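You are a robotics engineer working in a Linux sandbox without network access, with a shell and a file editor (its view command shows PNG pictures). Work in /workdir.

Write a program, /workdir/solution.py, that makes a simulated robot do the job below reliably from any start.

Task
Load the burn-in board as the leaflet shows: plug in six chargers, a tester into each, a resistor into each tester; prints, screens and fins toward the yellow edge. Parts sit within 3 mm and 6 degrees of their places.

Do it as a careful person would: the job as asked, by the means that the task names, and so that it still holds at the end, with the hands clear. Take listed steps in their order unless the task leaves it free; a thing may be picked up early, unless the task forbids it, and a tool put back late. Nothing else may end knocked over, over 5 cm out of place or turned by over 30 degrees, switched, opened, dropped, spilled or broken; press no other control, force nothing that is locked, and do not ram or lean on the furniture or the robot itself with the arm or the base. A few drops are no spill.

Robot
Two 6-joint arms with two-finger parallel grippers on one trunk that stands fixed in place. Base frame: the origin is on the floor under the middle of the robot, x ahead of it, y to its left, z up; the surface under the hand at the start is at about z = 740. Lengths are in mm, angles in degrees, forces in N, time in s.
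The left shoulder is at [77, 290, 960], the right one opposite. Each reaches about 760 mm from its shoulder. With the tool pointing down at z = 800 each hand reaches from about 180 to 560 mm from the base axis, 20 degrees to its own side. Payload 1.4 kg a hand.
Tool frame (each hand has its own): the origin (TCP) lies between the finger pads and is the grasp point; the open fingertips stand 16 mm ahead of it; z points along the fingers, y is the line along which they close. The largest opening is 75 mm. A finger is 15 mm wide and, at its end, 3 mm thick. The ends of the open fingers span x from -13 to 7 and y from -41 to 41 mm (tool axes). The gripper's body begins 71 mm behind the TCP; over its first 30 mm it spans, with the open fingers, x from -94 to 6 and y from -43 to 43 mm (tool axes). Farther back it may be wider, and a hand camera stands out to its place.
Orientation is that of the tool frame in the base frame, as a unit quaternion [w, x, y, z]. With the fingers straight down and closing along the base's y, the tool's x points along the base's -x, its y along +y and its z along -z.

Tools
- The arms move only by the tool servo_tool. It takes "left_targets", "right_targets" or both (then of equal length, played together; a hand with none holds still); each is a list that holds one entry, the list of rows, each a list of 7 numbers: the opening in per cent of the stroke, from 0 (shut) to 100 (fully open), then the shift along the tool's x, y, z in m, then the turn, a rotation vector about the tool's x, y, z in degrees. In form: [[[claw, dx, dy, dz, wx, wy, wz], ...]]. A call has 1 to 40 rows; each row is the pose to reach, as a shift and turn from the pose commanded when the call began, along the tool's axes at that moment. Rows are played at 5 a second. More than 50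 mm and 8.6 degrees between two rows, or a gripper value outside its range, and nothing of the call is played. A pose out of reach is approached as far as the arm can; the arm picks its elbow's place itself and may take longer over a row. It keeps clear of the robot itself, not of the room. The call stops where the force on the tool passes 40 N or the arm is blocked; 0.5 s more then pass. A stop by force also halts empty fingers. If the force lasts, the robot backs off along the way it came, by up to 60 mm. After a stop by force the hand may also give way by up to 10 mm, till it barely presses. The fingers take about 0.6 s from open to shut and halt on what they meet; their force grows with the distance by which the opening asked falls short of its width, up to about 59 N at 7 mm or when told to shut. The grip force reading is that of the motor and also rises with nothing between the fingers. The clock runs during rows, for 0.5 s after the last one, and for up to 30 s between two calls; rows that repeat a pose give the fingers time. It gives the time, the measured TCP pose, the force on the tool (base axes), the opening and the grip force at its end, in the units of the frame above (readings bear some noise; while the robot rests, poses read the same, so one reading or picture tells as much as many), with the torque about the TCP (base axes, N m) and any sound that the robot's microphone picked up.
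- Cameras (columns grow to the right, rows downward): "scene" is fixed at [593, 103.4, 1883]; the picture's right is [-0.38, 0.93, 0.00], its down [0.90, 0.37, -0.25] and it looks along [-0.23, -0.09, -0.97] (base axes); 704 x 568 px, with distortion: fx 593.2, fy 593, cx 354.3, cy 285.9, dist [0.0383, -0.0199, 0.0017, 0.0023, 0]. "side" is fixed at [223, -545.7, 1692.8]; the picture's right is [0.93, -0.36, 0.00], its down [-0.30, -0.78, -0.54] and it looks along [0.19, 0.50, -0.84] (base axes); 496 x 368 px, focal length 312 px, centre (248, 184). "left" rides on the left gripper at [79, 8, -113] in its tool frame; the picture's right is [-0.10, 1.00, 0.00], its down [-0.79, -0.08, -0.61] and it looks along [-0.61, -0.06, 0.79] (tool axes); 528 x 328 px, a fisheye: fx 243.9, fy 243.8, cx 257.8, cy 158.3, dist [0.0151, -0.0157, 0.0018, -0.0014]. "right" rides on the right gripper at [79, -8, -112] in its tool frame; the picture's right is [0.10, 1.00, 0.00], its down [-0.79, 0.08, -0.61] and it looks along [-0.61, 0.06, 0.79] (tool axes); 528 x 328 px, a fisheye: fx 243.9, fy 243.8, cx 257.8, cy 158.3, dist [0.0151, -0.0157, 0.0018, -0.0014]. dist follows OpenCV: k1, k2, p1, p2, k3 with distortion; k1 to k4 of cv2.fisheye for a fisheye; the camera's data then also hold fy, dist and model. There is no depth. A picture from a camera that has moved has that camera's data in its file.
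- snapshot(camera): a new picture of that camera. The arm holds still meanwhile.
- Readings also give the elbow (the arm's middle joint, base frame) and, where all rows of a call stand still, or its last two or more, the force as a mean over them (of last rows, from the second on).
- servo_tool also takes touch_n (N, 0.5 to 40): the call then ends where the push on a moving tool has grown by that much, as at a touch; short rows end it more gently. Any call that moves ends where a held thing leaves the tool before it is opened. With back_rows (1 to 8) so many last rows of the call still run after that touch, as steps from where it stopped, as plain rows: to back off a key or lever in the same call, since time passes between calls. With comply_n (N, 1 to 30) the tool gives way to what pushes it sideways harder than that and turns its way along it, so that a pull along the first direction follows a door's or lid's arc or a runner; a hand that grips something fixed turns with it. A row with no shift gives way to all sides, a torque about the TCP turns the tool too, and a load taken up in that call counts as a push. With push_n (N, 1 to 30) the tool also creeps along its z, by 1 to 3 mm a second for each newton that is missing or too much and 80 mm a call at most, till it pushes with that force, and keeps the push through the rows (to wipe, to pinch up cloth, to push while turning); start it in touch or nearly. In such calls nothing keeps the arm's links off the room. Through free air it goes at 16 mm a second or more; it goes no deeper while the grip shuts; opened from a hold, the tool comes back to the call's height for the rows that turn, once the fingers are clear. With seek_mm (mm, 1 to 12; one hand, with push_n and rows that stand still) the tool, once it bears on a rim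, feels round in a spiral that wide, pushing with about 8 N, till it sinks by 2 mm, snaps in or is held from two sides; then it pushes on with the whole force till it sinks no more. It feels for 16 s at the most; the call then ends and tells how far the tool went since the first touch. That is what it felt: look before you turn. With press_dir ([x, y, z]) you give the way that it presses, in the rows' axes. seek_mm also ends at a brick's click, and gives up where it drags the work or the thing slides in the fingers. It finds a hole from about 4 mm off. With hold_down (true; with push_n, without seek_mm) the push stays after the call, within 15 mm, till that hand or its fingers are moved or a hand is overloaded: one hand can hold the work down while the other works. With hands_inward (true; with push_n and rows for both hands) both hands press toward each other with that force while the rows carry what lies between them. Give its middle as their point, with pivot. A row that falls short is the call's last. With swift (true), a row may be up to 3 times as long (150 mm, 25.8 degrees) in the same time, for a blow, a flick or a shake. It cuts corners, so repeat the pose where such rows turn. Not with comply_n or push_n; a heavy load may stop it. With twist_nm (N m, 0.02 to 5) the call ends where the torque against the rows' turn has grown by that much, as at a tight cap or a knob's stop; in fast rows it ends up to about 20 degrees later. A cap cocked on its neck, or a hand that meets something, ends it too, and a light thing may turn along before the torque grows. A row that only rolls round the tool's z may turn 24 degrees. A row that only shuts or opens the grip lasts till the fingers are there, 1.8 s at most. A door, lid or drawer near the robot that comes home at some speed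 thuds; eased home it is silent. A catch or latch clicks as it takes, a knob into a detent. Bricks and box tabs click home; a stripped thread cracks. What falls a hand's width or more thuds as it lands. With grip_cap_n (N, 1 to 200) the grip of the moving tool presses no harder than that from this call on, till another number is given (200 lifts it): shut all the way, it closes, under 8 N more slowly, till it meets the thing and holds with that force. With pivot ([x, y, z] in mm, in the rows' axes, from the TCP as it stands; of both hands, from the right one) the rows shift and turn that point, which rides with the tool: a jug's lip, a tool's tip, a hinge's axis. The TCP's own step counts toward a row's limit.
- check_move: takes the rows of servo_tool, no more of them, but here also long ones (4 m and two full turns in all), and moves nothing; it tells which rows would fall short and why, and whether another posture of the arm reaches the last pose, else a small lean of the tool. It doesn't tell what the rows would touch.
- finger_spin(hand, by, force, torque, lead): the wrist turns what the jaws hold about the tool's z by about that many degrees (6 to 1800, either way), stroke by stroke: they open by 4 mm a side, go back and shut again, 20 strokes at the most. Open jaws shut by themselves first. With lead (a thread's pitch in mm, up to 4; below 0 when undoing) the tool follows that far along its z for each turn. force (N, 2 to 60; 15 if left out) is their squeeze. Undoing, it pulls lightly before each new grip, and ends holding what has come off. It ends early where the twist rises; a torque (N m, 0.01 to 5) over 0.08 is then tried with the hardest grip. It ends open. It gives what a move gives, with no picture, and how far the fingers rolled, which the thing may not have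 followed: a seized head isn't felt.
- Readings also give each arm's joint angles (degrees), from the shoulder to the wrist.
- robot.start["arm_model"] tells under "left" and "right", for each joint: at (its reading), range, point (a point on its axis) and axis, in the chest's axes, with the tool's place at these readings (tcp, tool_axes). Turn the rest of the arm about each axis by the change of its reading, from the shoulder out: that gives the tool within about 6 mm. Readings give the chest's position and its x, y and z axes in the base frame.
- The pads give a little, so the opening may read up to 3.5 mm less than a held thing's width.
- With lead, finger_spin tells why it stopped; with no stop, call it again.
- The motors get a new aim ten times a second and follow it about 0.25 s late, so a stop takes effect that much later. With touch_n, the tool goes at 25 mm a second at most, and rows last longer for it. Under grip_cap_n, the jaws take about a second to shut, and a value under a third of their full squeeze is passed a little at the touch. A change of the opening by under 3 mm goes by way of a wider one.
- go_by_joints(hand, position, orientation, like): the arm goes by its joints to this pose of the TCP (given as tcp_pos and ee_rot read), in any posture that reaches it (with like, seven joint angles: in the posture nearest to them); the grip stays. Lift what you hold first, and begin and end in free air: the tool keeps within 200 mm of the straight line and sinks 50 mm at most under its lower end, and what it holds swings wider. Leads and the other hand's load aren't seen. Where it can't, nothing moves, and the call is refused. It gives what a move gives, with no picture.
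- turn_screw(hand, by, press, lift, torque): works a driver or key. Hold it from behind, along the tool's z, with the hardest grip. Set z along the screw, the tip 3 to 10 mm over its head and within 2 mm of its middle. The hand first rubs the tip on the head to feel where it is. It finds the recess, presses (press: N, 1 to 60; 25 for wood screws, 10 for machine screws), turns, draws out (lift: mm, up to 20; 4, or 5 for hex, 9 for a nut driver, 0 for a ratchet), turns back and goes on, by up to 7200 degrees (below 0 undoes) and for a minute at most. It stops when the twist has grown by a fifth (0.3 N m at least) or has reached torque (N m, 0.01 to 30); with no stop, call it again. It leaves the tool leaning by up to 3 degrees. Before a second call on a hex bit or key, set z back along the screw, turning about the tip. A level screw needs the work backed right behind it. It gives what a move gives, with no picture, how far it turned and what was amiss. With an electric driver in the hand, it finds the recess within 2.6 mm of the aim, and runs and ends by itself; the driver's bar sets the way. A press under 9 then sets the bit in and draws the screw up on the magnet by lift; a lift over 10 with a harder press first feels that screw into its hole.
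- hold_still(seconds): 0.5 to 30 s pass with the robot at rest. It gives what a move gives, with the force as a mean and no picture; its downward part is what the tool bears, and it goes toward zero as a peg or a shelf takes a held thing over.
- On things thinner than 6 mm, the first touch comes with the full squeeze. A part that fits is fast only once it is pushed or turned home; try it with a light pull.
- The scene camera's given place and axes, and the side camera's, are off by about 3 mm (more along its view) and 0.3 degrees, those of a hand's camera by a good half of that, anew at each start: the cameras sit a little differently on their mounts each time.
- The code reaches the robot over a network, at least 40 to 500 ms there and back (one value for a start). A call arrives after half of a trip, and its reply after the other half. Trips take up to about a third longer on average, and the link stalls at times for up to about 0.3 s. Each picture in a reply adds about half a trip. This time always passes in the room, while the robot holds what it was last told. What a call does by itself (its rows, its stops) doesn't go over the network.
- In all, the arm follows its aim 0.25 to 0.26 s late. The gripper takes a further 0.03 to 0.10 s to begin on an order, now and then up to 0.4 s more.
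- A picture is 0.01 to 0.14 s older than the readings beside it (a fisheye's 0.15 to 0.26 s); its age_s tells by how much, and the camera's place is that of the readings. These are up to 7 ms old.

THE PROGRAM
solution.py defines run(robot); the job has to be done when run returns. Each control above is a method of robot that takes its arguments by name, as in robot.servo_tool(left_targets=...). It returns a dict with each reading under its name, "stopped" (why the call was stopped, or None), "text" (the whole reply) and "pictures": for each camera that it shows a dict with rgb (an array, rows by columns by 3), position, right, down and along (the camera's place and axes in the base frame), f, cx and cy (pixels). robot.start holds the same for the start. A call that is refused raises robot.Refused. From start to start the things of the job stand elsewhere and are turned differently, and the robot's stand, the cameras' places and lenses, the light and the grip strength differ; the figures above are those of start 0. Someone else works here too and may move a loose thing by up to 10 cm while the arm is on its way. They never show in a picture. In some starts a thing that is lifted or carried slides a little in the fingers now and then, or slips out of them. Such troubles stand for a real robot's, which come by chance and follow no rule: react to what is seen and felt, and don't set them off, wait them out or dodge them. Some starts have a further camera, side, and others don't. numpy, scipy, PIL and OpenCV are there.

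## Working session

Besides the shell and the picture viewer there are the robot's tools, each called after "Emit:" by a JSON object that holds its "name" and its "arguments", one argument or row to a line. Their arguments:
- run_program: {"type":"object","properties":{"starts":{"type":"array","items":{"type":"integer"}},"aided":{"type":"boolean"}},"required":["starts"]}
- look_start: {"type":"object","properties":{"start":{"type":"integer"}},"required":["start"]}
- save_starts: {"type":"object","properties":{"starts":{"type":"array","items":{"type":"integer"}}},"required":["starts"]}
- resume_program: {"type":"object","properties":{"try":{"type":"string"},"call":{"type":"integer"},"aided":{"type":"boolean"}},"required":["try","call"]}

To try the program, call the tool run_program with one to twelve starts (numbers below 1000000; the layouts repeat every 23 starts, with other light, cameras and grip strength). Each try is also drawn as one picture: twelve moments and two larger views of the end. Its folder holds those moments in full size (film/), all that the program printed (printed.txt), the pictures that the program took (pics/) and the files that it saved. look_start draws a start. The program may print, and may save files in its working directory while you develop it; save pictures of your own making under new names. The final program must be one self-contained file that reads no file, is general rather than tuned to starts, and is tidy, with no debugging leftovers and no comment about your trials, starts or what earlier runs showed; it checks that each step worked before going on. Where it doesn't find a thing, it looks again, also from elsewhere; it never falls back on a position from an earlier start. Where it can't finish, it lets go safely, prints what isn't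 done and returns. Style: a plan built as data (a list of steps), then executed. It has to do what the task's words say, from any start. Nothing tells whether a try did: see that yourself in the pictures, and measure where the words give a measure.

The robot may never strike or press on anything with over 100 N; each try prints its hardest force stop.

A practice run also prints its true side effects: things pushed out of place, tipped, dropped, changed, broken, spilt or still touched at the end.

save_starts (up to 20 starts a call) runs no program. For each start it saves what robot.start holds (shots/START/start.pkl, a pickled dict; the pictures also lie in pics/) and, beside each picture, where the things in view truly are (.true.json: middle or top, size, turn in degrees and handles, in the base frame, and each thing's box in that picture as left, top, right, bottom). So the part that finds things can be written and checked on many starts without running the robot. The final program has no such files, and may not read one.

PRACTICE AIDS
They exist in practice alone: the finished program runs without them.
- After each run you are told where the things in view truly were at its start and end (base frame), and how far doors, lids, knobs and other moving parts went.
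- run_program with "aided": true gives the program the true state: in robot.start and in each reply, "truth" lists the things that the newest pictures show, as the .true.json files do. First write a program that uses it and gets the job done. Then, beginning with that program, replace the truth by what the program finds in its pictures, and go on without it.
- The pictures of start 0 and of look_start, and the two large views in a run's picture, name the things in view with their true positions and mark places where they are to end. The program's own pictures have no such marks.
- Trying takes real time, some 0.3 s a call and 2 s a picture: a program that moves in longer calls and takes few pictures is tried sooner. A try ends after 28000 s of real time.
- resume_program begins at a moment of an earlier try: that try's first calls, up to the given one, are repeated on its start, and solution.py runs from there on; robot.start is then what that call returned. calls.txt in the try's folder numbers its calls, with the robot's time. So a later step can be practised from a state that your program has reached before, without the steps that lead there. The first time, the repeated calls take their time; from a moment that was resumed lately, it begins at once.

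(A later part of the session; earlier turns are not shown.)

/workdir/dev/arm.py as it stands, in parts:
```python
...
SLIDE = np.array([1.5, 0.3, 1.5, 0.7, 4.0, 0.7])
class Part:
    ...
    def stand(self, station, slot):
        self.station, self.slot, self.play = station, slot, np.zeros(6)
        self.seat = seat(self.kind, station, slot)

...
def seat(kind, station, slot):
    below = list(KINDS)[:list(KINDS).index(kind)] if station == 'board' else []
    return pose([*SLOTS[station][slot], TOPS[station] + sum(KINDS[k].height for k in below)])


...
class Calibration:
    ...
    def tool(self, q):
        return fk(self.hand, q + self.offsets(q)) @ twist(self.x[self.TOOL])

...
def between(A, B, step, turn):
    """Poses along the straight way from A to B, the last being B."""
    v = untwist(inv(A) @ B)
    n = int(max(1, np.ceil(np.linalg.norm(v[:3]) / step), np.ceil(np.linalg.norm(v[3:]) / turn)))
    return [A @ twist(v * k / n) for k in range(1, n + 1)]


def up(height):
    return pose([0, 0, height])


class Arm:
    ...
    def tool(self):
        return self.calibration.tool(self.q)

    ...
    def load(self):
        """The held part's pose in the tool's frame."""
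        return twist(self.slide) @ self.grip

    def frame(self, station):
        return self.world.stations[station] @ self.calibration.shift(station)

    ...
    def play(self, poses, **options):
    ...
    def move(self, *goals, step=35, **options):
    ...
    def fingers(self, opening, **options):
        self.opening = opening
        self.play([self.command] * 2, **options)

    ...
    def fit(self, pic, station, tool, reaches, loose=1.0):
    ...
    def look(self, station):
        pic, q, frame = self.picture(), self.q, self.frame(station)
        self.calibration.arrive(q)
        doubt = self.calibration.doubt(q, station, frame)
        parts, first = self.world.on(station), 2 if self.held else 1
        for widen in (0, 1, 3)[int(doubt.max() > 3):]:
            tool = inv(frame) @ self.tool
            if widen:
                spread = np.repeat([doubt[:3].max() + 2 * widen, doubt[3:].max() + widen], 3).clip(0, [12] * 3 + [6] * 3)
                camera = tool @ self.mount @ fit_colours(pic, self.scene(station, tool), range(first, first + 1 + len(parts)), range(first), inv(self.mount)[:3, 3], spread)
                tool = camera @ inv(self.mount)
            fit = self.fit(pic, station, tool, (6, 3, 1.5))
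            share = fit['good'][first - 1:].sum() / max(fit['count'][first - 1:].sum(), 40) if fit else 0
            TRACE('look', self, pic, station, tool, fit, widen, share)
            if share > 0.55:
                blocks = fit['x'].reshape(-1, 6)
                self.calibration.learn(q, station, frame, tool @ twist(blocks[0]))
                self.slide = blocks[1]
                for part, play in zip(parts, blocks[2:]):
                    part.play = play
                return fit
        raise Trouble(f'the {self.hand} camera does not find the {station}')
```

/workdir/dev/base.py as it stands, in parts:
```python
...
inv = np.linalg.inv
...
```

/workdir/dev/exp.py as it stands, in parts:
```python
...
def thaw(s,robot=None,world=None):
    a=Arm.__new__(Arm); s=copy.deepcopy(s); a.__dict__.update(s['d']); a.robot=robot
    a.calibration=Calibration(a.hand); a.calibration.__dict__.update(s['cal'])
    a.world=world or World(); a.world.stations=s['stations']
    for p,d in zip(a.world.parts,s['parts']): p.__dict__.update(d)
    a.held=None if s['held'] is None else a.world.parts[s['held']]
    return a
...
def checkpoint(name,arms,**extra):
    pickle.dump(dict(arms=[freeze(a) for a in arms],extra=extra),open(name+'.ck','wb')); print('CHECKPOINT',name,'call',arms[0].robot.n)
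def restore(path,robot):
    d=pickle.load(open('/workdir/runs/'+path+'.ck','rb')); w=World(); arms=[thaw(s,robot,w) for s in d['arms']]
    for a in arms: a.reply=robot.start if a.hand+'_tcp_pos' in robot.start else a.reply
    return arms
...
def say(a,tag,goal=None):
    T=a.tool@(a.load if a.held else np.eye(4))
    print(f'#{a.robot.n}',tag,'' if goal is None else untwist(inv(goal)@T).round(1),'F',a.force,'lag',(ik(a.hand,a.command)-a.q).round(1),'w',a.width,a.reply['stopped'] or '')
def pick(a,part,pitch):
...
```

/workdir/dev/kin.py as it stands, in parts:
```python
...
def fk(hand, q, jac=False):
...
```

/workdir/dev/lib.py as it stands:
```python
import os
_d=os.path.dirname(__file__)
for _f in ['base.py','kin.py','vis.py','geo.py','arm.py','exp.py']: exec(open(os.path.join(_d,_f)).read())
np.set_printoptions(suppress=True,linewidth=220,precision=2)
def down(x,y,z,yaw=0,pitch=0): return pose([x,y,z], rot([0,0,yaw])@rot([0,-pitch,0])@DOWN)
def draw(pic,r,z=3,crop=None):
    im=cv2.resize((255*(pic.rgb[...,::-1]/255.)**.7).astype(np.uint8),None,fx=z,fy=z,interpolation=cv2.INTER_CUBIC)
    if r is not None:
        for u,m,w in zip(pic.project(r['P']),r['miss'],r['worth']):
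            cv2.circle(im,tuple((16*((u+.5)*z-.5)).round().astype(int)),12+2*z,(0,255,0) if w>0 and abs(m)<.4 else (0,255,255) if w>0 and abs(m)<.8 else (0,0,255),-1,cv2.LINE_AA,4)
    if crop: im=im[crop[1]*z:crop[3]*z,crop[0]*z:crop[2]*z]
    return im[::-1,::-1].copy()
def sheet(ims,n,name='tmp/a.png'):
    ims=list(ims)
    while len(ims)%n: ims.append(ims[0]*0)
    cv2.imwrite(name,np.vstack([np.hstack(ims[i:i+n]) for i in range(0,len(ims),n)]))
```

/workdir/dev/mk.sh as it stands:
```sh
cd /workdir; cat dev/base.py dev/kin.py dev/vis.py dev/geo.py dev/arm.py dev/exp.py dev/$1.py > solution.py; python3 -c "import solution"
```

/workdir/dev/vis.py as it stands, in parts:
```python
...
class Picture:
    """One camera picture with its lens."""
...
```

Emit:
{"name": "run_program", "arguments": {
  "starts": [0]
}}

```text
start 0: the program ran to its end; ended at 52 s after 42 calls; force stops 0; side effects: burn charger2 is still touched; picture: runs/007_start0/film.png
truly, at the start (base frame, mm): new charger middle [476.0, 425.0, 780.0], turned -105.0 degrees; usb tester middle [507.0, 49.0, 771.0], turned -92.0 degrees; load resistor middle [415.0, -290.0, 771.0], turned -78.0 degrees; new charger middle [458.0, 359.0, 780.0], turned -105.0 degrees; usb tester middle [505.0, -1.0, 771.0], turned -92.0 degrees; load resistor middle [427.0, -343.0, 771.0], turned -78.0 degrees; new charger middle [441.0, 293.0, 780.0], turned -105.0 degrees; usb tester middle [504.0, -51.0, 771.0], turned -92.0 degrees; load resistor middle [439.0, -397.0, 771.0], turned -78.0 degrees; new charger middle [536.0, 409.0, 780.0], turned -105.0 degrees; usb tester middle [502.0, -101.0, 771.0], turned -92.0 degrees; load resistor middle [471.0, -277.0, 771.0], turned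 -78.0 degrees; new charger middle [518.0, 343.0, 780.0], turned -105.0 degrees; usb tester middle [500.0, -151.0, 771.0], turned -92.0 degrees; load resistor middle [483.0, -331.0, 771.0], turned -78.0 degrees; new charger middle [501.0, 277.0, 780.0], turned -105.0 degrees
truly, at the end (base frame, mm): new charger middle [476.0, 425.0, 780.0], turned -105.0 degrees; usb tester middle [507.0, 49.0, 771.0], turned -92.0 degrees; load resistor middle [415.0, -290.0, 771.0], turned -78.0 degrees; new charger middle [458.0, 359.0, 780.0], turned -105.0 degrees; usb tester middle [505.0, -1.0, 771.0], turned -92.0 degrees; load resistor middle [427.0, -343.0, 771.0], turned -78.0 degrees; new charger middle [590.0, 75.0, 799.0], turned -90.0 degrees; usb tester middle [504.0, -51.0, 771.0], turned -92.0 degrees; load resistor middle [439.0, -397.0, 771.0], turned -78.0 degrees; new charger middle [536.0, 409.0, 780.0], turned -105.0 degrees; usb tester middle [502.0, -101.0, 771.0], turned -92.0 degrees; load resistor middle [471.0, -277.0, 771.0], turned -78.0 degrees; new charger middle [518.0, 343.0, 780.0], turned -105.0 degrees; usb tester middle [500.0, -151.0, 771.0], turned -92.0 degrees; load resistor middle [483.0, -331.0, 771.0], turned -78.0 degrees; new charger middle [501.0, 277.0, 780.0], turned -105.0 degrees
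2  2.5  3.1  0.7 -0.8  0.4] [ 0.   0.   0.  -0.2  0.3 -0.1] 120 157
#20 lifted [-6.  -1.2 21.5 -0.5  1.3 -0.1] F [-0.1 -0.4 -6.6] lag [-0.1 -1.6 -1.4  1.3  0.5  0.1] w 45.4 
  #22 look l chargers w 1 share 0.97 [ 0.7  2.   0.5  1.1 -1.2 -0.4] [ 0.   0.   0.  -0.2  0.2 -0.1] 108 146
#22 lifted [-9.  -1.9 58.2 -0.8  1.8 -0.1] F [ 0.5 -0.1 -5.1] lag [-0.2 -1.1 -1.   1.1  0.9 -0.2] w 45.4 
CHECKPOINT c1 call 22
  #24 look l board w 1 share 0.95 [-2.   0.6  3.5  0.7  0.8  0.2] [-0.2 -0.   0.2 -0.1 -0.1 -0. ] 86 157
#24 over [ 5.2 11.4 86.1  2.2  1.6 -0.2] F [-12.5   7.4  -3.7] lag [-0.2  1.2 -1.8  1.8  1.4 -0.9] w 45.4 
  #26 look l board w 1 share 0.98 [ 0.5 -0.1  1.2  0.6 -0.6  0.1] [ 0.2  0.  -0.3 -0.1  0.1 -0.1] 114 157
#26 45 [-6.4  5.7 32.   1.1  1.8 -0.1] F [10.6 -3.6 -1.8] lag [-0.4 -2.7  0.5 -1.7 -1.  -1. ] w 45.4 
  #28 look l board w 0 share 0.98 [-0.2  0.3 -0.8 -0.   0.2  0. ] [ 0.1  0.  -0.1 -0.2  0.2 -0. ] 106 157
#28 30 [-3.7  3.8 27.6  0.5  0.9  0.1] F [0.9 0.4 1.3] lag [-0.4  0.6  0.4 -1.6  0.2 -0.7] w 45.4 
  #30 look l board w 0 share 0.98 [-0.2  0.1 -0.1  0.   0.   0.1] [ 0.1  0.1 -0.1 -0.3  0.2 -0.1] 109 157
#30 28 [-1.9  2.8 28.2  0.4  0.6  0.2] F [-4.  2.  2.] lag [-0.3  0.9  0.4 -2.1  0.1 -0.1] w 45.4 
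  #32 look l board w 0 share 0.98 [ 0.1  0.  -0.1 -0.   0.  -0.1] [ 0.1  0.  -0.2 -0.2  0.  -0. ] 102 157
#32 26 [-2.9  3.  23.2  0.3  0.4  0.1] F [0.8 0.1 1.5] lag [-0.3  0.8  0.5 -1.5 -0.5  0.1] w 45.4 
CHECKPOINT c2 call 32
  #34 look l board w 0 share 0.97 [-0.3 -0.2 -0.2 -0.1  0.   0.1] [ 0.1  0.  -0.1 -0.1  0.1 -0. ] 100 157
#34 18 [-0.2  0.1 15.2 -0.1  0.2 -0.1] F [-4.7  2.8  2.2] lag [-0.2  1.7 -0.4 -0.9 -0.2 -0.1] w 45.4 
  #36 look l board w 0 share 0.96 [ 0.2 -0.1 -0.   0.2 -0.1  0.1] [ 0.1  0.  -0.1 -0.1  0.1  0. ] 100 157
#36 12 [-0.2  0.  14.1 -0.   0.1 -0.1] F [ 4.4 -2.1  3.8] lag [-0.1  0.9  1.6 -2.1  1.1 -0. ] w 45.4 
  #38 look l board w 0 share 0.97 [-0.6 -0.1 -1.   0.  -0.1 -0. ] [ 0.   0.  -0.  -0.2  0.2 -0.1] 98 157
#38 6 [-0.2 -0.  13.1 -0.   0.1 -0. ] F [ 0.7 -0.9  7.6] lag [-0.1  2.3  1.6 -2.4  0.7 -0.2] w 45.4 
  #40 look l board w 0 share 0.97 [ 0.  -0.6 -0.8  0.   0.2  0. ] [ 0.   0.   0.  -0.2  0.3 -0. ] 98 157
#40 0 [-0.2 -0.2 12.3 -0.1  0.1 -0.1] F [0.5 0.2 9.7] lag [-0.1  2.9  1.9 -3.1  0.4 -0. ] w 45.4 
  #42 look l board w 0 share 0.96 [-0.1 -0.4 -0.2  0.1 -0.1 -0. ] [ 0.   0.  -0.  -0.1  0.2 -0. ] 98 157
#42 -6 [-0.2 -0.2  7.  -0.2 -0.2 -0.1] F [-1.9  0.5  9.3] lag [-0.1  3.1  1.7 -3.2  0.8 -0.2] w 45.4
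```

```bash
cd /workdir && head -24 runs/007_start0/printed.txt; cat > dev/v.py <<'E'
# usage: v.py run n1 n2 ... [z=3] [c=x0,y0,x1,y1] [cols=3] [raw=1]
from lib import *
import sys,glob
o=dict(a.split('=') for a in sys.argv[2:] if '=' in a); ns=[int(a) for a in sys.argv[2:] if '=' not in a]
_,LK=pickle.load(open(glob.glob(f'runs/{sys.argv[1]}*/log.pkl')[0],'rb')); ims=[]
for n in ns:
    l=[l for l in LK if l['n']<=n][-1]; a=thaw(l['state']); pic=Picture(l['pic'])
    r=None if 'raw' in o else a.fit(pic,l['station'],l['tool'],(6,3,1.5))
    im=draw(pic,r,int(o.get('z',3)),eval(o.get('c','190,40,340,210'))); cv2.putText(im,str(l['n']),(5,20),0,.7,(255,255,255),2); ims.append(im)
sheet(ims,int(o.get('cols',3)))
E
python3 dev/v.py 007 18 20 22 28 34 42
```

```text
True
True
board [592. -28. 740.   0.   0.   1.] 0.3149165
chargers [488. 352. 740.   0.   0. -15.] 0.29338682
testers [504. -76. 740.   0.   0.  -2.] 0.35769024
resistors [ 456. -336.  740.    0.    0.   13.] 0.33782375
  #7 look l chargers w 1 share 0.98 [-1.8  3.5  1.6  1.5  0.9  0. ]
  #9 look l chargers w 1 share 0.98 [-0.8  1.4  1.8  0.7 -0.  -0.1]
#9 above [-21.    1.6 -36.6  -0.1   1.2  -0.2] F [0.1 2.9 3.1] lag [-0.9  0.7  0.9 -2.2  1.6 -1.2] w 65.9 
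  #11 look l chargers w 1 share 0.93 [-1.  -0.1  0.9 -0.1 -0.4 -0.4]
#11 at [ 1.4  1.  -2.1 -0.4  0.5 -0.2] F [0.6 0.  4.5] lag [-0.2  1.3  0.7 -1.5 -0.4  0.2] w 65.9 
  #13 look l chargers w 0 share 0.92 [ 0.1 -0.4 -0.3  0.   0.   0. ]
#13 at [ 1.1  0.  -1.2 -0.1  0.4 -0.2] F [-4.2 -0.2  3.4] lag [-0.1  1.2 -0.1 -1.7 -1.3  0.4] w 65.9 
  #15 look l chargers w 0 share 0.93 [-0.  -0.4  0.1 -0.   0.1 -0. ]
#15 at [-1.   0.6 -0.9 -0.  -0.2 -0. ] F [-1.7 -1.5  3.2] lag [-0.1  1.   0.  -1.3 -0.8  0.4] w 65.9 
  #18 look l chargers w 0 share 0.93 [ 0.6 -0.5  0.7  0.1 -0.   0.1]
#18 shut [-1.   0.  -0.7 -0.4 -0.1 -0.1] F [0.8 0.8 0.4] lag [ 0.   0.1  0.1 -0.2 -0.2  0.1] w 45.4 
play [-0.09  0.38 -0.01 -0.2  -0.22 -0.24]
  #20 look l chargers w 1 share 0.97 [-0.2  2.5  3.1  0.7 -0.8  0.4] [ 0.   0.   0.  -0.2  0.3 -0.1] 120 157
#20 lifted [-6.  -1.2 21.5 -0.5  1.3 -0.1] F [-0.1 -0.4 -6.6] lag [-0.1 -1.6 -1.4  1.3  0.5  0.1] w 45.4 
  #22 look l chargers w 1 share 0.97 [ 0.7  2.   0.5  1.1 -1.2 -0.4] [ 0.   0.   0.  -0.2  0.2 -0.1] 108 146
#22 lifted [-9.  -1.9 58.2 -0.8  1.8 -0.1] F [ 0.5 -0.1 -5.1] lag [-0.2 -1.1 -1.   1.1  0.9 -0.2] w 45.4 
CHECKPOINT c1 call 22
  #24 look l board w 1 share 0.95 [-2.   0.6  3.5  0.7  0.8  0.2] [-0.2 -0.   0.2 -0.1 -0.1 -0. ] 86 157
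```

View /workdir/tmp/a.png

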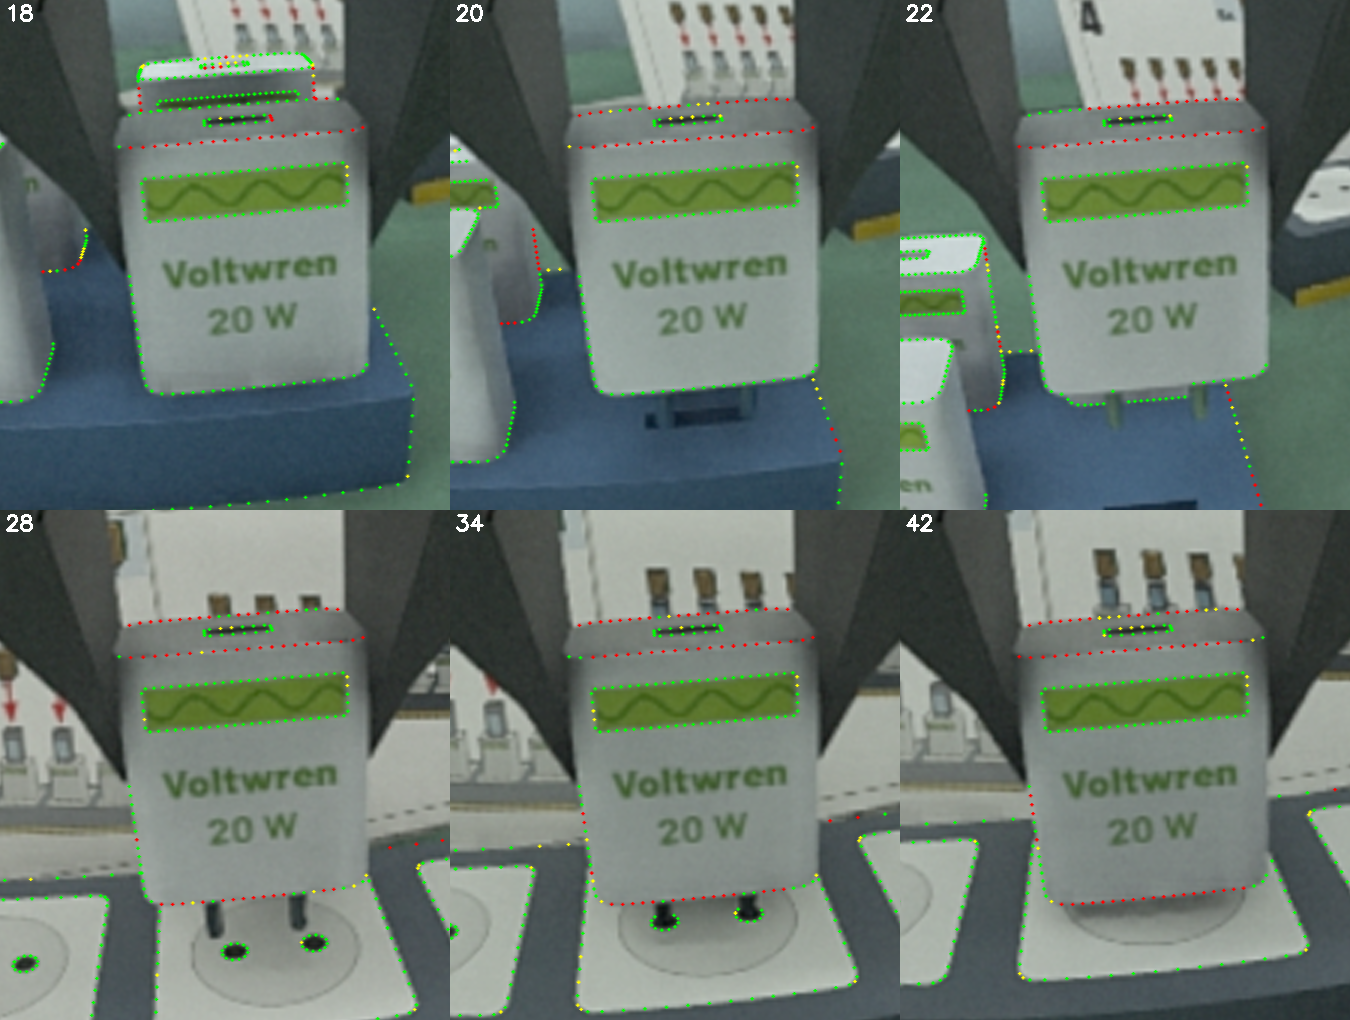

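```bash
cd /workdir && sed -i 's/int(doubt.max() > 3)/int(doubt.max() > 5)/' dev/arm.py && cat > dev/e5.py <<'E'
def main(robot):
    L,R=restore('007_start0/c2',robot); w=L.world; a=L; QUIET[0]=1
    S=seat('charger','board',1); g=lambda h: a.frame('board')@S@up(h)
    for h in (18,0,-12,-24,-36):
        a.move(g(h)@inv(a.load),step=4); a.look('board'); say(a,h,g(0)); print(a.reply['text'].split('chest axes')[1][60:],[l for l in a.reply['text'].split('\n') if 'sound' in l or 'click' in l])
    a.play([fk(a.hand,a.q)]); a.fingers(62); a.held.stand('board',1); part=a.held; a.held=None; a.look('board'); print(part.play)
    a.move(up(60)@a.tool,step=15); a.look('board'); print(part.play)
    pick(L,w.parts[6],35)
    S=seat('tester','board',1)
    a.move(up(930-a.tool[2,3])@a.tool,g(50)@inv(a.load)); a.look('board'); say(a,'over',g(0))
    a.move(g(25)@inv(a.load)); a.look('board'); say(a,'over',g(0))
    checkpoint('t1',[L,R])
    for k in range(10):
        for h in (16,14,6,0):
            a.move(g(h)@inv(a.load),step=4); a.look('board'); say(a,h,g(0))
        print(a.slide)
        a.move(g(28)@inv(a.load),step=6); a.look('board')
E
sh dev/mk.sh e5
```

```text
(no output)
```

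Emit:
{"name": "resume_program", "arguments": {
  "try": "007_start0",
  "call": 32
}}

```text
start 0: the program ran to its end; ended at 189 s after 136 calls; force stops 0; side effects: burn tester0 is still touched; picture: runs/008_start0/film.png
truly, at the start (base frame, mm): new charger middle [476.0, 425.0, 780.0], turned -105.0 degrees; usb tester middle [507.0, 49.0, 771.0], turned -92.0 degrees; load resistor middle [415.0, -290.0, 771.0], turned -78.0 degrees; new charger middle [458.0, 359.0, 780.0], turned -105.0 degrees; usb tester middle [505.0, -1.0, 771.0], turned -92.0 degrees; load resistor middle [427.0, -343.0, 771.0], turned -78.0 degrees; new charger middle [441.0, 293.0, 780.0], turned -105.0 degrees; usb tester middle [504.0, -51.0, 771.0], turned -92.0 degrees; load resistor middle [439.0, -397.0, 771.0], turned -78.0 degrees; new charger middle [536.0, 409.0, 780.0], turned -105.0 degrees; usb tester middle [502.0, -101.0, 771.0], turned -92.0 degrees; load resistor middle [471.0, -277.0, 771.0], turned -78.0 degrees; new charger middle [518.0, 343.0, 780.0], turned -105.0 degrees; usb tester middle [500.0, -151.0, 771.0], turned -92.0 degrees; load resistor middle [483.0, -331.0, 771.0], turned -78.0 degrees; new charger middle [501.0, 277.0, 780.0], turned -105.0 degrees
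truly, at the end (base frame, mm): new charger middle [476.0, 425.0, 780.0], turned -105.0 degrees; usb tester middle [587.0, 76.0, 862.0], turned -90.0 degrees; load resistor middle [415.0, -290.0, 771.0], turned -78.0 degrees; new charger middle [458.0, 359.0, 780.0], turned -105.0 degrees; usb tester middle [505.0, 0.0, 771.0], turned -92.0 degrees; load resistor middle [427.0, -343.0, 771.0], turned -78.0 degrees; new charger middle [590.0, 75.0, 798.0], turned -90.0 degrees; usb tester middle [503.0, -50.0, 771.0], turned -92.0 degrees; load resistor middle [439.0, -397.0, 771.0], turned -78.0 degrees; new charger middle [536.0, 409.0, 780.0], turned -105.0 degrees; usb tester middle [502.0, -100.0, 771.0], turned -92.0 degrees; load resistor middle [471.0, -277.0, 771.0], turned -78.0 degrees; new charger middle [518.0, 343.0, 780.0], turned -105.0 degrees; usb tester middle [500.0, -149.0, 771.0], turned -92.0 degrees; load resistor middle [483.0, -331.0, 771.0], turned -78.0 degrees; new charger middle [501.0, 277.0, 780.0], turned -105.0 degrees
-1.6  1.1 -1.1  1.3 -0.3] w 23.1 
#82 6 [ 1.1 -1.1 14.1 -0.3 -0.6 -0.2] F [ 0.8 -0.2  5.9] lag [ 0.1  2.3  1.  -1.3  0.8 -0.4] w 23.1 
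#84 0 [ 1.3 -0.2 11.5 -0.1 -0.9 -0. ] F [-0.7  0.   8.5] lag [ 0.   2.9  1.3 -1.8  0.2 -0.6] w 23.1 
[-0.13  0.04  0.21 -0.24 -0.07  0.28]
#88 16 [-0.6 -0.3 15.2 -0.1 -0.  -0.2] F [ 0.6 -0.3  3.1] lag [-0.   1.6  0.8 -1.2  1.  -0.2] w 23.1 
#90 14 [-0.5 -0.3 14.9 -0.1 -0.  -0.2] F [-9.8  6.   0. ] lag [-0.1  2.  -1.3  0.5  1.1 -0.4] w 23.1 
#92 6 [ 1.2 -0.6 13.2 -0.2 -0.6 -0.1] F [0.7 0.4 6.8] lag [ 0.1  2.3  1.4 -1.7  0.7 -0.4] w 23.1 
#94 0 [ 1.7 -0.5 10.4 -0.3 -0.9 -0.1] F [ 2.2 -2.8  9.8] lag [ 0.   2.8  1.2 -1.5 -0.2 -0.5] w 23.1 
[-0.13  0.05  0.14 -0.2   0.13  0.27]
#98 16 [-1.4 -1.  15.4 -0.   0.9 -0.3] F [-11.4   6.   -0.4] lag [ 0.3  2.  -1.9 -0.8 -1.2 -0.4] w 23.1 
#100 14 [ 2.  -2.2 14.9 -0.6 -0.6 -0.2] F [11.3 -7.   1.5] lag [ 0.1 -1.4  0.9 -0.7  1.4 -0.1] w 23.1 
#102 6 [ 2.7 -2.  14.9 -0.6 -0.7 -0.2] F [0.2 0.2 5.5] lag [ 0.   2.2  1.3 -1.2  1.4 -0.2] w 23.1 
#104 0 [ 6.8 -2.5 15.  -0.5 -2.7  0.1] F [ 0.7 -1.5  8.7] lag [-0.   2.6  1.8 -0.9  1.  -0.3] w 23.1 
[ 0.13  0.06 -0.22 -0.32 -0.45  0.36]
#108 16 [ 0.1 -0.6 14.4 -0.1 -0.  -0.2] F [ 3.3 -1.6  3.7] lag [ 0.1  1.2  0.9 -1.1  1.  -0.3] w 23.1 
#110 14 [ 0.4 -0.7 14.2 -0.2 -0.3 -0.2] F [-4.4  3.1 -1.4] lag [ 0.   0.5 -0.4  0.8  0.9 -0.3] w 23.1 
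#112 6 [ 1.3 -0.8 13.1 -0.2 -0.6 -0.1] F [0.9 0.1 6.6] lag [ 0.   2.1  1.6 -1.8  0.5 -0.3] w 23.1 
#114 0 [ 1.4 -0.6 11.9 -0.2 -0.6 -0. ] F [1.6 0.  8.4] lag [ 0.1  2.8  1.4 -1.9 -0.2 -0.6] w 23.1 
[-0.24  0.04  0.28 -0.29  0.18  0.3 ]
#118 16 [-1.1  0.5 15.1  0.1  0.  -0.1] F [ 9.4 -5.4  1.7] lag [ 0.  -0.8  1.  -1.5  0.5  0. ] w 23.1 
#120 14 [-0.9  0.4 15.2  0.1  0.1 -0.1] F [-7.8  4.2  0.9] lag [-0.   2.  -1.4 -0.3 -0.2 -0.3] w 23.1 
#122 6 [ 1.3 -0.5 13.4 -0.2 -0.5 -0.1] F [-0.7 -0.5  6.9] lag [ 0.1  2.2  1.5 -1.8 -0.1 -0.2] w 23.1 
#124 0 [ 1.6 -0.4 11.6 -0.2 -0.7  0. ] F [ 1.4 -0.1  8.6] lag [ 0.1  2.8  1.5 -2.1 -0.2 -0.5] w 23.1 
[-0.2   0.04  0.23 -0.28  0.22  0.32]
#128 16 [-1.1 -0.  15.9  0.2  0.5 -0.2] F [ 0.8 -1.   3.5] lag [ 0.2  1.8  0.4 -1.1 -0.8 -0.3] w 23.1 
#130 14 [ 1.4 -0.8 13.5 -0.2 -0.6 -0.1] F [ 9.7 -5.6  2.5] lag [ 0.  -0.5  0.8 -0.7  0.4 -0.3] w 23.1 
#132 6 [ 1.3 -0.7 13.4 -0.2 -0.6 -0.1] F [-4.1  1.9  6.2] lag [ 0.1  2.2  1.1 -1.3 -0.  -0.3] w 23.1 
#134 0 [ 1.7 -0.5 11.4 -0.2 -0.6 -0. ] F [-0.4  0.2  8.9] lag [ 0.1  2.7  1.5 -1.9 -0.1 -0.5] w 23.1 
[-0.24  0.03  0.24 -0.31  0.32  0.34]
```

```bash
cd /workdir && ls runs; head -52 runs/008*/printed.txt
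```

```text
003_start10
004_start0
005_start0
006_start0
007_start0
008_start0
#2 18 [ 0.   0.9 18.2  0.   0.2  0. ] F [-5.4  2.7  3. ] lag [-0.2  2.  -0.2 -1.2 -0.4 -0.1] w 45.4 
 []
#4 0 [-0.2  0.1 12.4 -0.1 -0.1 -0.1] F [-0.5  0.2  8.9] lag [-0.1  2.8  1.9 -3.2  0.3  0. ] w 45.4 
 []
#6 -12 [-0.2 -0.2  6.2 -0.3 -0.3 -0.2] F [-0.5  0.5 11.4] lag [-0.1  3.8  1.5 -3.3  0.7 -0.4] w 45.4 
 []
#8 -24 [-0.3 -0.2  5.5 -0.2 -0.4 -0.2] F [-6.1  2.7 15.9] lag [-0.1  5.   1.9 -4.8  0.9 -0.3] w 45.4 
 []
#10 -36 [-4.1 -0.5  3.5 -0.3  8.4 -0.4] F [-7.8  3.4 19.8] lag [ 0.1  6.2  2.3 -5.9 -0.1 -0.3] w 45.4 
 []
[-0.02 -0.17 -0.03  0.01 -0.92  0.07]
[ 0.52 -0.01  0.02 -0.11 -1.06  0.11]
#19 above [-21.5   4.3 -33.6  -0.5   1.3  -0. ] F [ 0.5 -0.2  2.8] lag [-0.5  1.   0.7 -1.6  1.5 -0.7] w 46.3 
#21 at [ 3.1  3.6  2.2 -0.5  0.4 -0. ] F [ 0.4 -0.8  4. ] lag [-0.2  1.3  0.8 -1.4 -0.1  0.2] w 46.3 
#23 at [-2.   1.2  1.8  0.1 -0.1  0. ] F [ 1.   0.5 -3.4] lag [-0.5 -1.4 -0.5 -0.  -0.9 -0. ] w 46.3 
#25 at [ 5.   3.4  2.3 -0.4  0.6  0.2] F [ 7.3 -4.1 -3.3] lag [-0.6 -1.7  0.5  0.7  1.  -1. ] w 46.3 
#28 shut [ 5.8  0.1  1.4 -0.8 -0.2  0.5] F [ 0.2 -0.3 -0.1] lag [ 0.  -0.1 -0.2  0.4 -0.   0.1] w 23.2 
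play [ 0.35  0.36  0.04 -0.95  0.55 -0.07]
#30 lifted [-2.4  2.3 21.5 -0.5  1.5 -0.1] F [-0.6 -0.3 -5.5] lag [-0.1 -2.1 -1.5  1.6  0.4 -0.1] w 23.2 
#32 lifted [-2.8  2.2 59.6 -0.6  1.2 -0.2] F [ 0.4  0.1 -4.9] lag [-0.1 -1.6 -1.4  2.1  0.4 -0. ] w 23.2 
#34 over [-1.   1.4 47.2  0.5  0.4  0.1] F [-12.7   7.1  -1.9] lag [ 0.1  1.3 -1.1  1.2 -1.1  0.6] w 23.2 
#36 over [-2.7  2.2 16.8  0.6  0.9 -0. ] F [ 1.  -0.4  3.3] lag [ 0.   1.2  0.6 -1.4 -1.1 -0.2] w 23.2 
CHECKPOINT t1 call 36
#38 16 [-0.3  1.  13.8  0.3  0.2 -0.1] F [ 8.9 -4.6  2.3] lag [-0.1 -1.1  0.9 -1.2 -0.5 -0.4] w 23.2 
#40 14 [-0.3  1.1 13.8  0.2  0.  -0.1] F [ 6.  -3.6  1.5] lag [-0.1 -0.7  0.9 -1.6 -0.2 -0.7] w 23.2 
#42 6 [ 0.7  0.5 12.5  0.1 -0.3 -0. ] F [ 1.1 -1.4  6.6] lag [ 0.   2.   1.6 -2.  -0.5 -0.5] w 23.1 
#44 0 [ 1.2  0.2 11.  -0.  -0.4 -0.1] F [ 0.7 -0.4  7.5] lag [-0.   2.6  1.7 -2.4 -0.8 -0.6] w 23.1 
[-0.2   0.03  0.24 -0.05  0.21  0.08]
#48 16 [-1.9  0.9 14.6  0.1  0.1 -0.1] F [ 9.9 -5.8 -0.8] lag [-0.1 -1.9  1.  -1.8  1.1  0. ] w 23.1 
#50 14 [-0.8  0.5 14.9  0.  -0.2 -0.1] F [-10.4   6.5   0.2] lag [-0.   2.2 -2.2  1.2  0.3 -0.4] w 23.1 
#52 6 [ 1.  -0.3 12.9 -0.2 -0.6 -0.1] F [-0.9 -0.5  5.2] lag [-0.   2.4  0.7 -1.2 -0.2 -0.5] w 23.1 
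#54 0 [ 1.5 -0.3 10.2 -0.2 -0.8 -0.1] F [-7.7  3.4  7.3] lag [ 0.   2.9  1.  -1.5 -0.5 -0.4] w 23.1 
[-0.21  0.03  0.29 -0.08  0.14  0.19]
#58 16 [-2.5  0.7 14.6  0.1  0.6 -0.2] F [-4.6  2.8  3.7] lag [ 0.   1.8  0.1 -1.   0.1 -0.2] w 23.1 
#60 14 [-0.1 -0.3 15.3 -0.1 -0.1 -0.2] F [-2.7  2.7  1.7] lag [ 0.1  1.1  0.6 -1.7  0.9 -0.3] w 23.1 
#62 6 [ 1.  -0.7 13.7 -0.2 -0.5 -0.2] F [-1.3  0.7  5.3] lag [ 0.1  2.3  1.3 -1.6  0.5 -0.5] w 23.1 
#64 0 [ 1.3 -0.1 12.1 -0.1 -0.5 -0. ] F [0.  0.5 8.3] lag [-0.   2.7  1.9 -2.4 -0.  -0.4] w 23.1 
[-0.14  0.04  0.18 -0.15  0.24  0.2 ]
#68 16 [-0.4  0.3 14.5  0.1  0.  -0.1] F [ 3.8 -2.5  2.3] lag [-0.   0.2  0.9 -1.2 -0.1 -0. ] w 23.1 
#70 14 [-0.3  0.3 14.5  0.  -0.2 -0.1] F [-4.   2.   0.7] lag [ 0.   0.8 -0.5 -0.4  0.1 -0.3] w 23.1 
#72 6 [ 1.3 -0.3 12.8 -0.1 -0.7 -0.1] F [ 0.6 -0.4  7.9] lag [ 0.1  2.3  1.2 -1.5 -0.3 -0.5] w 23.1 
#74 0 [ 1.2 -0.2 12.2 -0.1 -0.4 -0. ] F [-0.5 -0.3  8.6] lag [-0.   2.8  1.7 -2.3 -0.5 -0.5] w 23.1 
[-0.2   0.05  0.24 -0.16  0.33  0.21]
#78 16 [-0.4 -0.8 14.7  0.1  0.9 -0.3] F [-12.7   5.6  -0.4] lag [ 0.2  1.5 -1.3 -1.1 -1.2 -0.5] w 23.1 
#80 14 [ 1.1 -1.2 14.2 -0.4 -0.5 -0.2] F [11.1 -6.6  1.6] lag [-0.  -1.6  1.1 -1.1  1.3 -0.3] w 23.1 
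#82 6 [ 1.1 -1.1 14.1 -0.3 -0.6 -0.2] F [ 0.8 -0.2  5.9] lag [ 0.1  2.3  1.  -1.3  0.8 -0.4] w 23.1 
#84 0 [ 1.3 -0.2 11.5 -0.1 -0.9 -0. ] F [-0.7  0.   8.5] lag [ 0.   2.9  1.3 -1.8  0.2 -0.6] w 23.1 
[-0.13  0.04  0.21 -0.24 -0.07  0.28]
#88 16 [-0.6 -0.3 15.2 -0.1 -0.  -0.2] F [ 0.6 -0.3  3.1] lag [-0.   1.6  0.8 -1.2  1.  -0.2] w 23.1 
#90 14 [-0.5 -0.3 14.9 -0.1 -0.  -0.2] F [-9.8  6.   0. ] lag [-0.1  2.  -1.3  0.5  1.1 -0.4] w 23.1 
#92 6 [ 1.2 -0.6 13.2 -0.2 -0.6 -0.1] F [0.7 0.4 6.8] lag [ 0.1  2.3  1.4 -1.7  0.7 -0.4] w 23.1 
#94 0 [ 1.7 -0.5 10.4 -0.3 -0.9 -0.1] F [ 2.2 -2.8  9.8] lag [ 0.   2.8  1.2 -1.5 -0.2 -0.5] w 23.1 
```

```bash
cd /workdir && python3 dev/v.py 008 8 10 13 36 54 104 c=190,50,340,230
```

```text
(no output)
```

View /workdir/tmp/a.png

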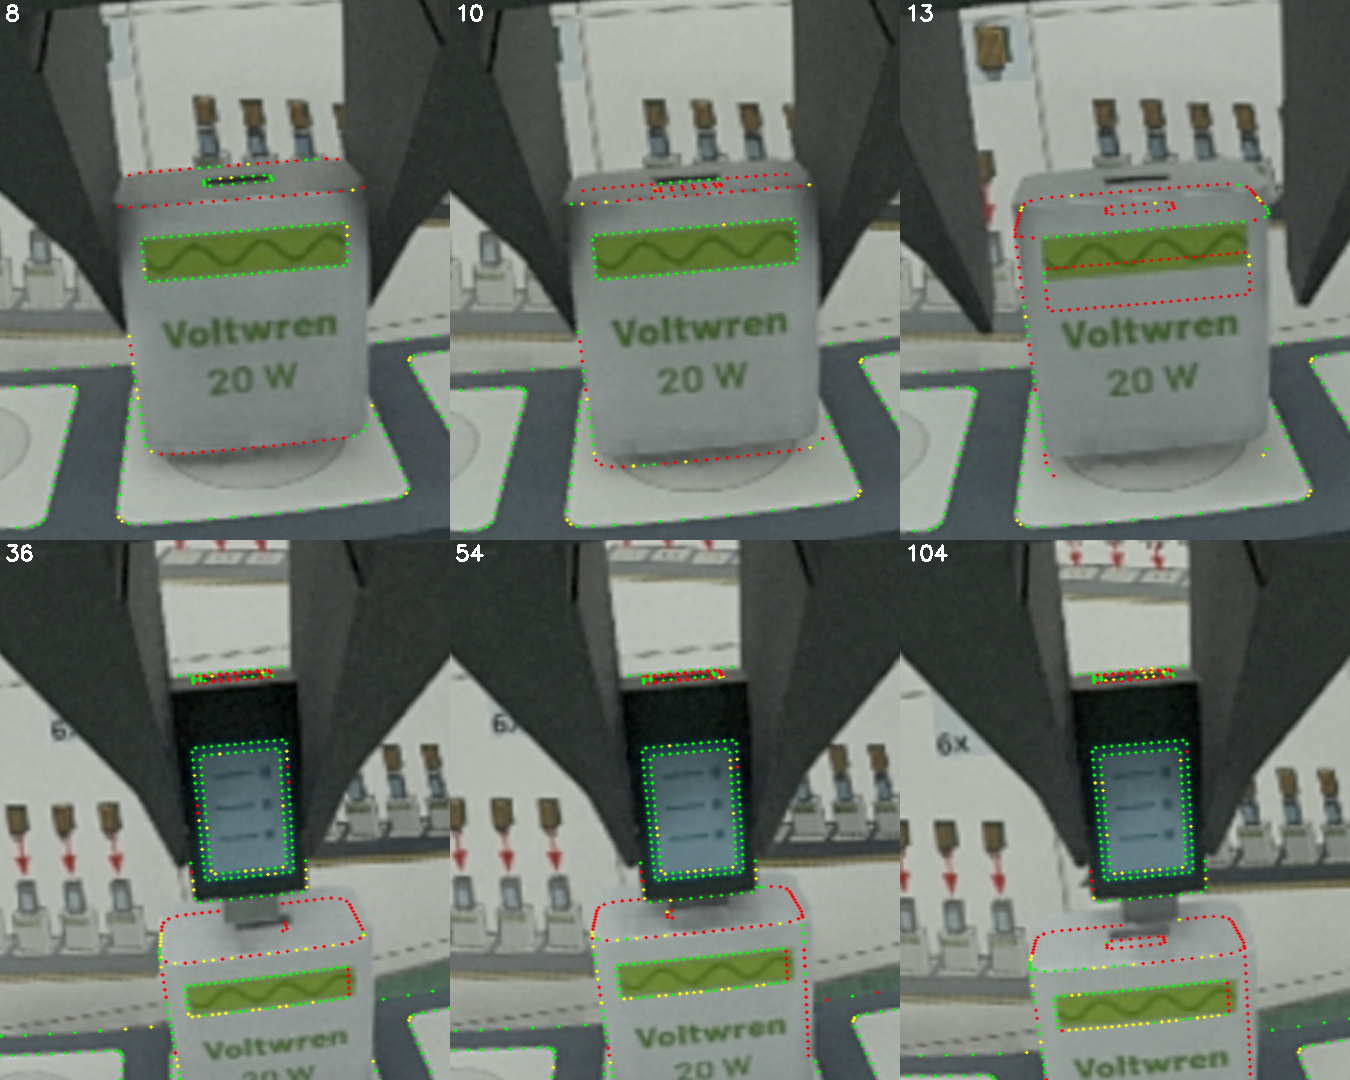

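```bash
cd /workdir && cat > dev/e6.py <<'E'
def extra(a): return [l for l in a.reply['text'].split('\n') if not l.startswith(('left_','right_','chest','time','left joints','right joints'))]
def main(robot):
    L,R=restore('007_start0/c2',robot); w=L.world; a=L; QUIET[0]=1; SLIDE[:]=[.3,.1,.3,.3,.5,.3]
    S=seat('charger','board',1); g=lambda h: a.frame('board')@S@up(h)
    for h in (18,0,-12):
        a.move(g(h)@inv(a.load),step=4); a.look('board'); say(a,h,g(0)); print(extra(a))
    K=np.array([80,80,80,20,20,20.])
    for F in (10,15,20,25,30,35,40,45):
        q=a.q; J=fk(a.hand,q,True)[1]; d=np.degrees(J[:3].T@[0,0,-F]/1000/K)
        a.play(between(a.command,fk(a.hand,q+d),5,2)+[fk(a.hand,q+d)]*2); a.look('board'); say(a,F,g(0)); print(extra(a),a.reply['left_wrist_torque'],'tau',J.T@np.r_[a.force/1000,a.reply['left_wrist_torque']])
    for k in range(2):
        a.play([a.command]*20,push_n=30,press_dir=(a.command[:3,:3].T@[0,0,-1]).tolist()); a.look('board'); say(a,'push',g(0)); print(extra(a))
    a.play([a.command]*3); a.look('board'); say(a,'rest',g(0)); print(extra(a))
E
sh dev/mk.sh e6
```

```text
(no output)
```

Emit:
{"name": "resume_program", "arguments": {
  "try": "007_start0",
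  "call": 32
}}

```text
start 0: the program ran to its end; ended at 108 s after 28 calls; force stops 0; side effects: burn charger2 is still touched; picture: runs/009_start0/film.png
truly, at the start (base frame, mm): new charger middle [476.0, 425.0, 780.0], turned -105.0 degrees; usb tester middle [507.0, 49.0, 771.0], turned -92.0 degrees; load resistor middle [415.0, -290.0, 771.0], turned -78.0 degrees; new charger middle [458.0, 359.0, 780.0], turned -105.0 degrees; usb tester middle [505.0, -1.0, 771.0], turned -92.0 degrees; load resistor middle [427.0, -343.0, 771.0], turned -78.0 degrees; new charger middle [441.0, 293.0, 780.0], turned -105.0 degrees; usb tester middle [504.0, -51.0, 771.0], turned -92.0 degrees; load resistor middle [439.0, -397.0, 771.0], turned -78.0 degrees; new charger middle [536.0, 409.0, 780.0], turned -105.0 degrees; usb tester middle [502.0, -101.0, 771.0], turned -92.0 degrees; load resistor middle [471.0, -277.0, 771.0], turned -78.0 degrees; new charger middle [518.0, 343.0, 780.0], turned -105.0 degrees; usb tester middle [500.0, -151.0, 771.0], turned -92.0 degrees; load resistor middle [483.0, -331.0, 771.0], turned -78.0 degrees; new charger middle [501.0, 277.0, 780.0], turned -105.0 degrees
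truly, at the end (base frame, mm): new charger middle [476.0, 425.0, 780.0], turned -105.0 degrees; usb tester middle [507.0, 49.0, 771.0], turned -92.0 degrees; load resistor middle [415.0, -290.0, 771.0], turned -78.0 degrees; new charger middle [458.0, 359.0, 780.0], turned -105.0 degrees; usb tester middle [505.0, -1.0, 771.0], turned -92.0 degrees; load resistor middle [427.0, -343.0, 771.0], turned -78.0 degrees; new charger middle [591.0, 75.0, 793.0], turned -90.0 degrees; usb tester middle [504.0, -51.0, 771.0], turned -92.0 degrees; load resistor middle [439.0, -397.0, 771.0], turned -78.0 degrees; new charger middle [536.0, 409.0, 780.0], turned -105.0 degrees; usb tester middle [502.0, -101.0, 771.0], turned -92.0 degrees; load resistor middle [471.0, -277.0, 771.0], turned -78.0 degrees; new charger middle [518.0, 343.0, 780.0], turned -105.0 degrees; usb tester middle [500.0, -151.0, 771.0], turned -92.0 degrees; load resistor middle [483.0, -331.0, 771.0], turned -78.0 degrees; new charger middle [501.0, 277.0, 780.0], turned -105.0 degrees
9]
#12 20 [-0.5 -0.2  0.5 -0.1 -0.1 -0.2] F [-0.7  0.5 19.4] lag [ 0.   7.5  4.3  7.4 -1.1  0.2] w 45.4 
['heard: snap'] [0.09, 0.42, -0.12] tau [ -0.03 -10.24  -6.11  -1.57   0.28   0.08]
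  #14 look l board w 0 share 0.13 [ 1.7 -0.9 -5.6 -2.   2.2 -0.9] [-0.2  0.  -0.1 -0.2  0.   0.1] 92 133
#14 25 [-0.5 -0.1  0.6 -0.1 -0.1 -0.2] F [-4.6  2.4 25.3] lag [ 0.1  9.7  5.2  8.7 -1.5  0.2] w 45.4 
[] [0.04, 0.43, 0.0] tau [  0.15 -12.88  -6.79  -1.29   0.48   0.04]
  #16 look l board w 0 share 0.11 [-1.3 -3.2  3.2  0.8 -2.8  1. ] [ 0.1  0.  -0.3 -0.1  0.8  0.1] 106 157
#16 30 [-0.3 -0.1  0.5 -0.1 -0.4 -0.3] F [-5.2  4.4  3.8] lag [0. 0. 0. 0. 0. 0.] w 45.4 stopped in row 7 (left hand): the arm was blocked; the commanded pose is now the measured one
['stops so far: 1', 'stopped in row 7 (left hand): the arm was blocked; the commanded pose is now the measured one'] [0.2, 0.29, 0.07] tau [ 1.11 -0.76  1.11  1.37  0.51  0.27]
#18 35 [-0.6 -0.1  0.8 -0.5 -1.3 -0.4] F [-3.7  2.7  3. ] lag [0. 0. 0. 0. 0. 0.] w 45.4 stopped in row 40 (left hand): the arm was blocked; the commanded pose is now the measured one
['stops so far: 2', 'stopped in row 40 (left hand): the arm was blocked; the commanded pose is now the measured one'] [0.33, 0.46, 0.13] tau [ 0.66 -0.5   0.88  1.17  0.4   0.23]
#20 40 [ 0.6  0.   1.3 -0.9 -3.1 -0.6] F [-1.   0.4  3. ] lag [0. 0. 0. 0. 0. 0.] w 45.4 stopped in row 40 (left hand): the arm was blocked; the commanded pose is now the measured one
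['stops so far: 3', 'stopped in row 40 (left hand): the arm was blocked; the commanded pose is now the measured one'] [0.43, 0.58, 0.17] tau [ 0.14 -0.81 -0.02  0.57  0.26  0.16]
#22 45 [ 3.2 -0.   2.4 -1.6 -6.8 -0.7] F [-1.   0.5  1.3] lag [0. 0. 0. 0. 0. 0.] w 45.4 stopped in row 40 (left hand): the arm was blocked; the commanded pose is now the measured one
['stops so far: 4', 'stopped in row 40 (left hand): the arm was blocked; the commanded pose is now the measured one'] [0.61, 0.59, 0.32] tau [0.34 0.24 0.69 0.86 0.46 0.21]
  #24 look l board w 0 share 0.19 [ 1.4  4.6  2.1 -0.8 -6.1 -2.1] [-2.6  0.  -2.2 -0.2  2.   0.2] 68 127
#24 push [ 7.4 -0.2  3.1 -0.1 -8.3 -0.3] F [-21.2   7.6  30.2] lag [ 0.5 -1.6 -0.2  3.  -2.3 -0.5] w 45.4 
['stops so far: 4']
#26 push [ 7.5 -0.3  3.3  0.1 -8.3 -0.3] F [-22.    7.7  31.4] lag [ 0.5 -2.  -0.2  3.  -2.4 -0.6] w 45.4 
['stops so far: 4']
#28 rest [ 7.6 -0.3  3.3  0.1 -8.3 -0.3] F [-22.8   8.7  30.2] lag [ 0.6 -2.1 -0.   2.9 -2.5 -0.6] w 45.4 
['stops so far: 4']
```

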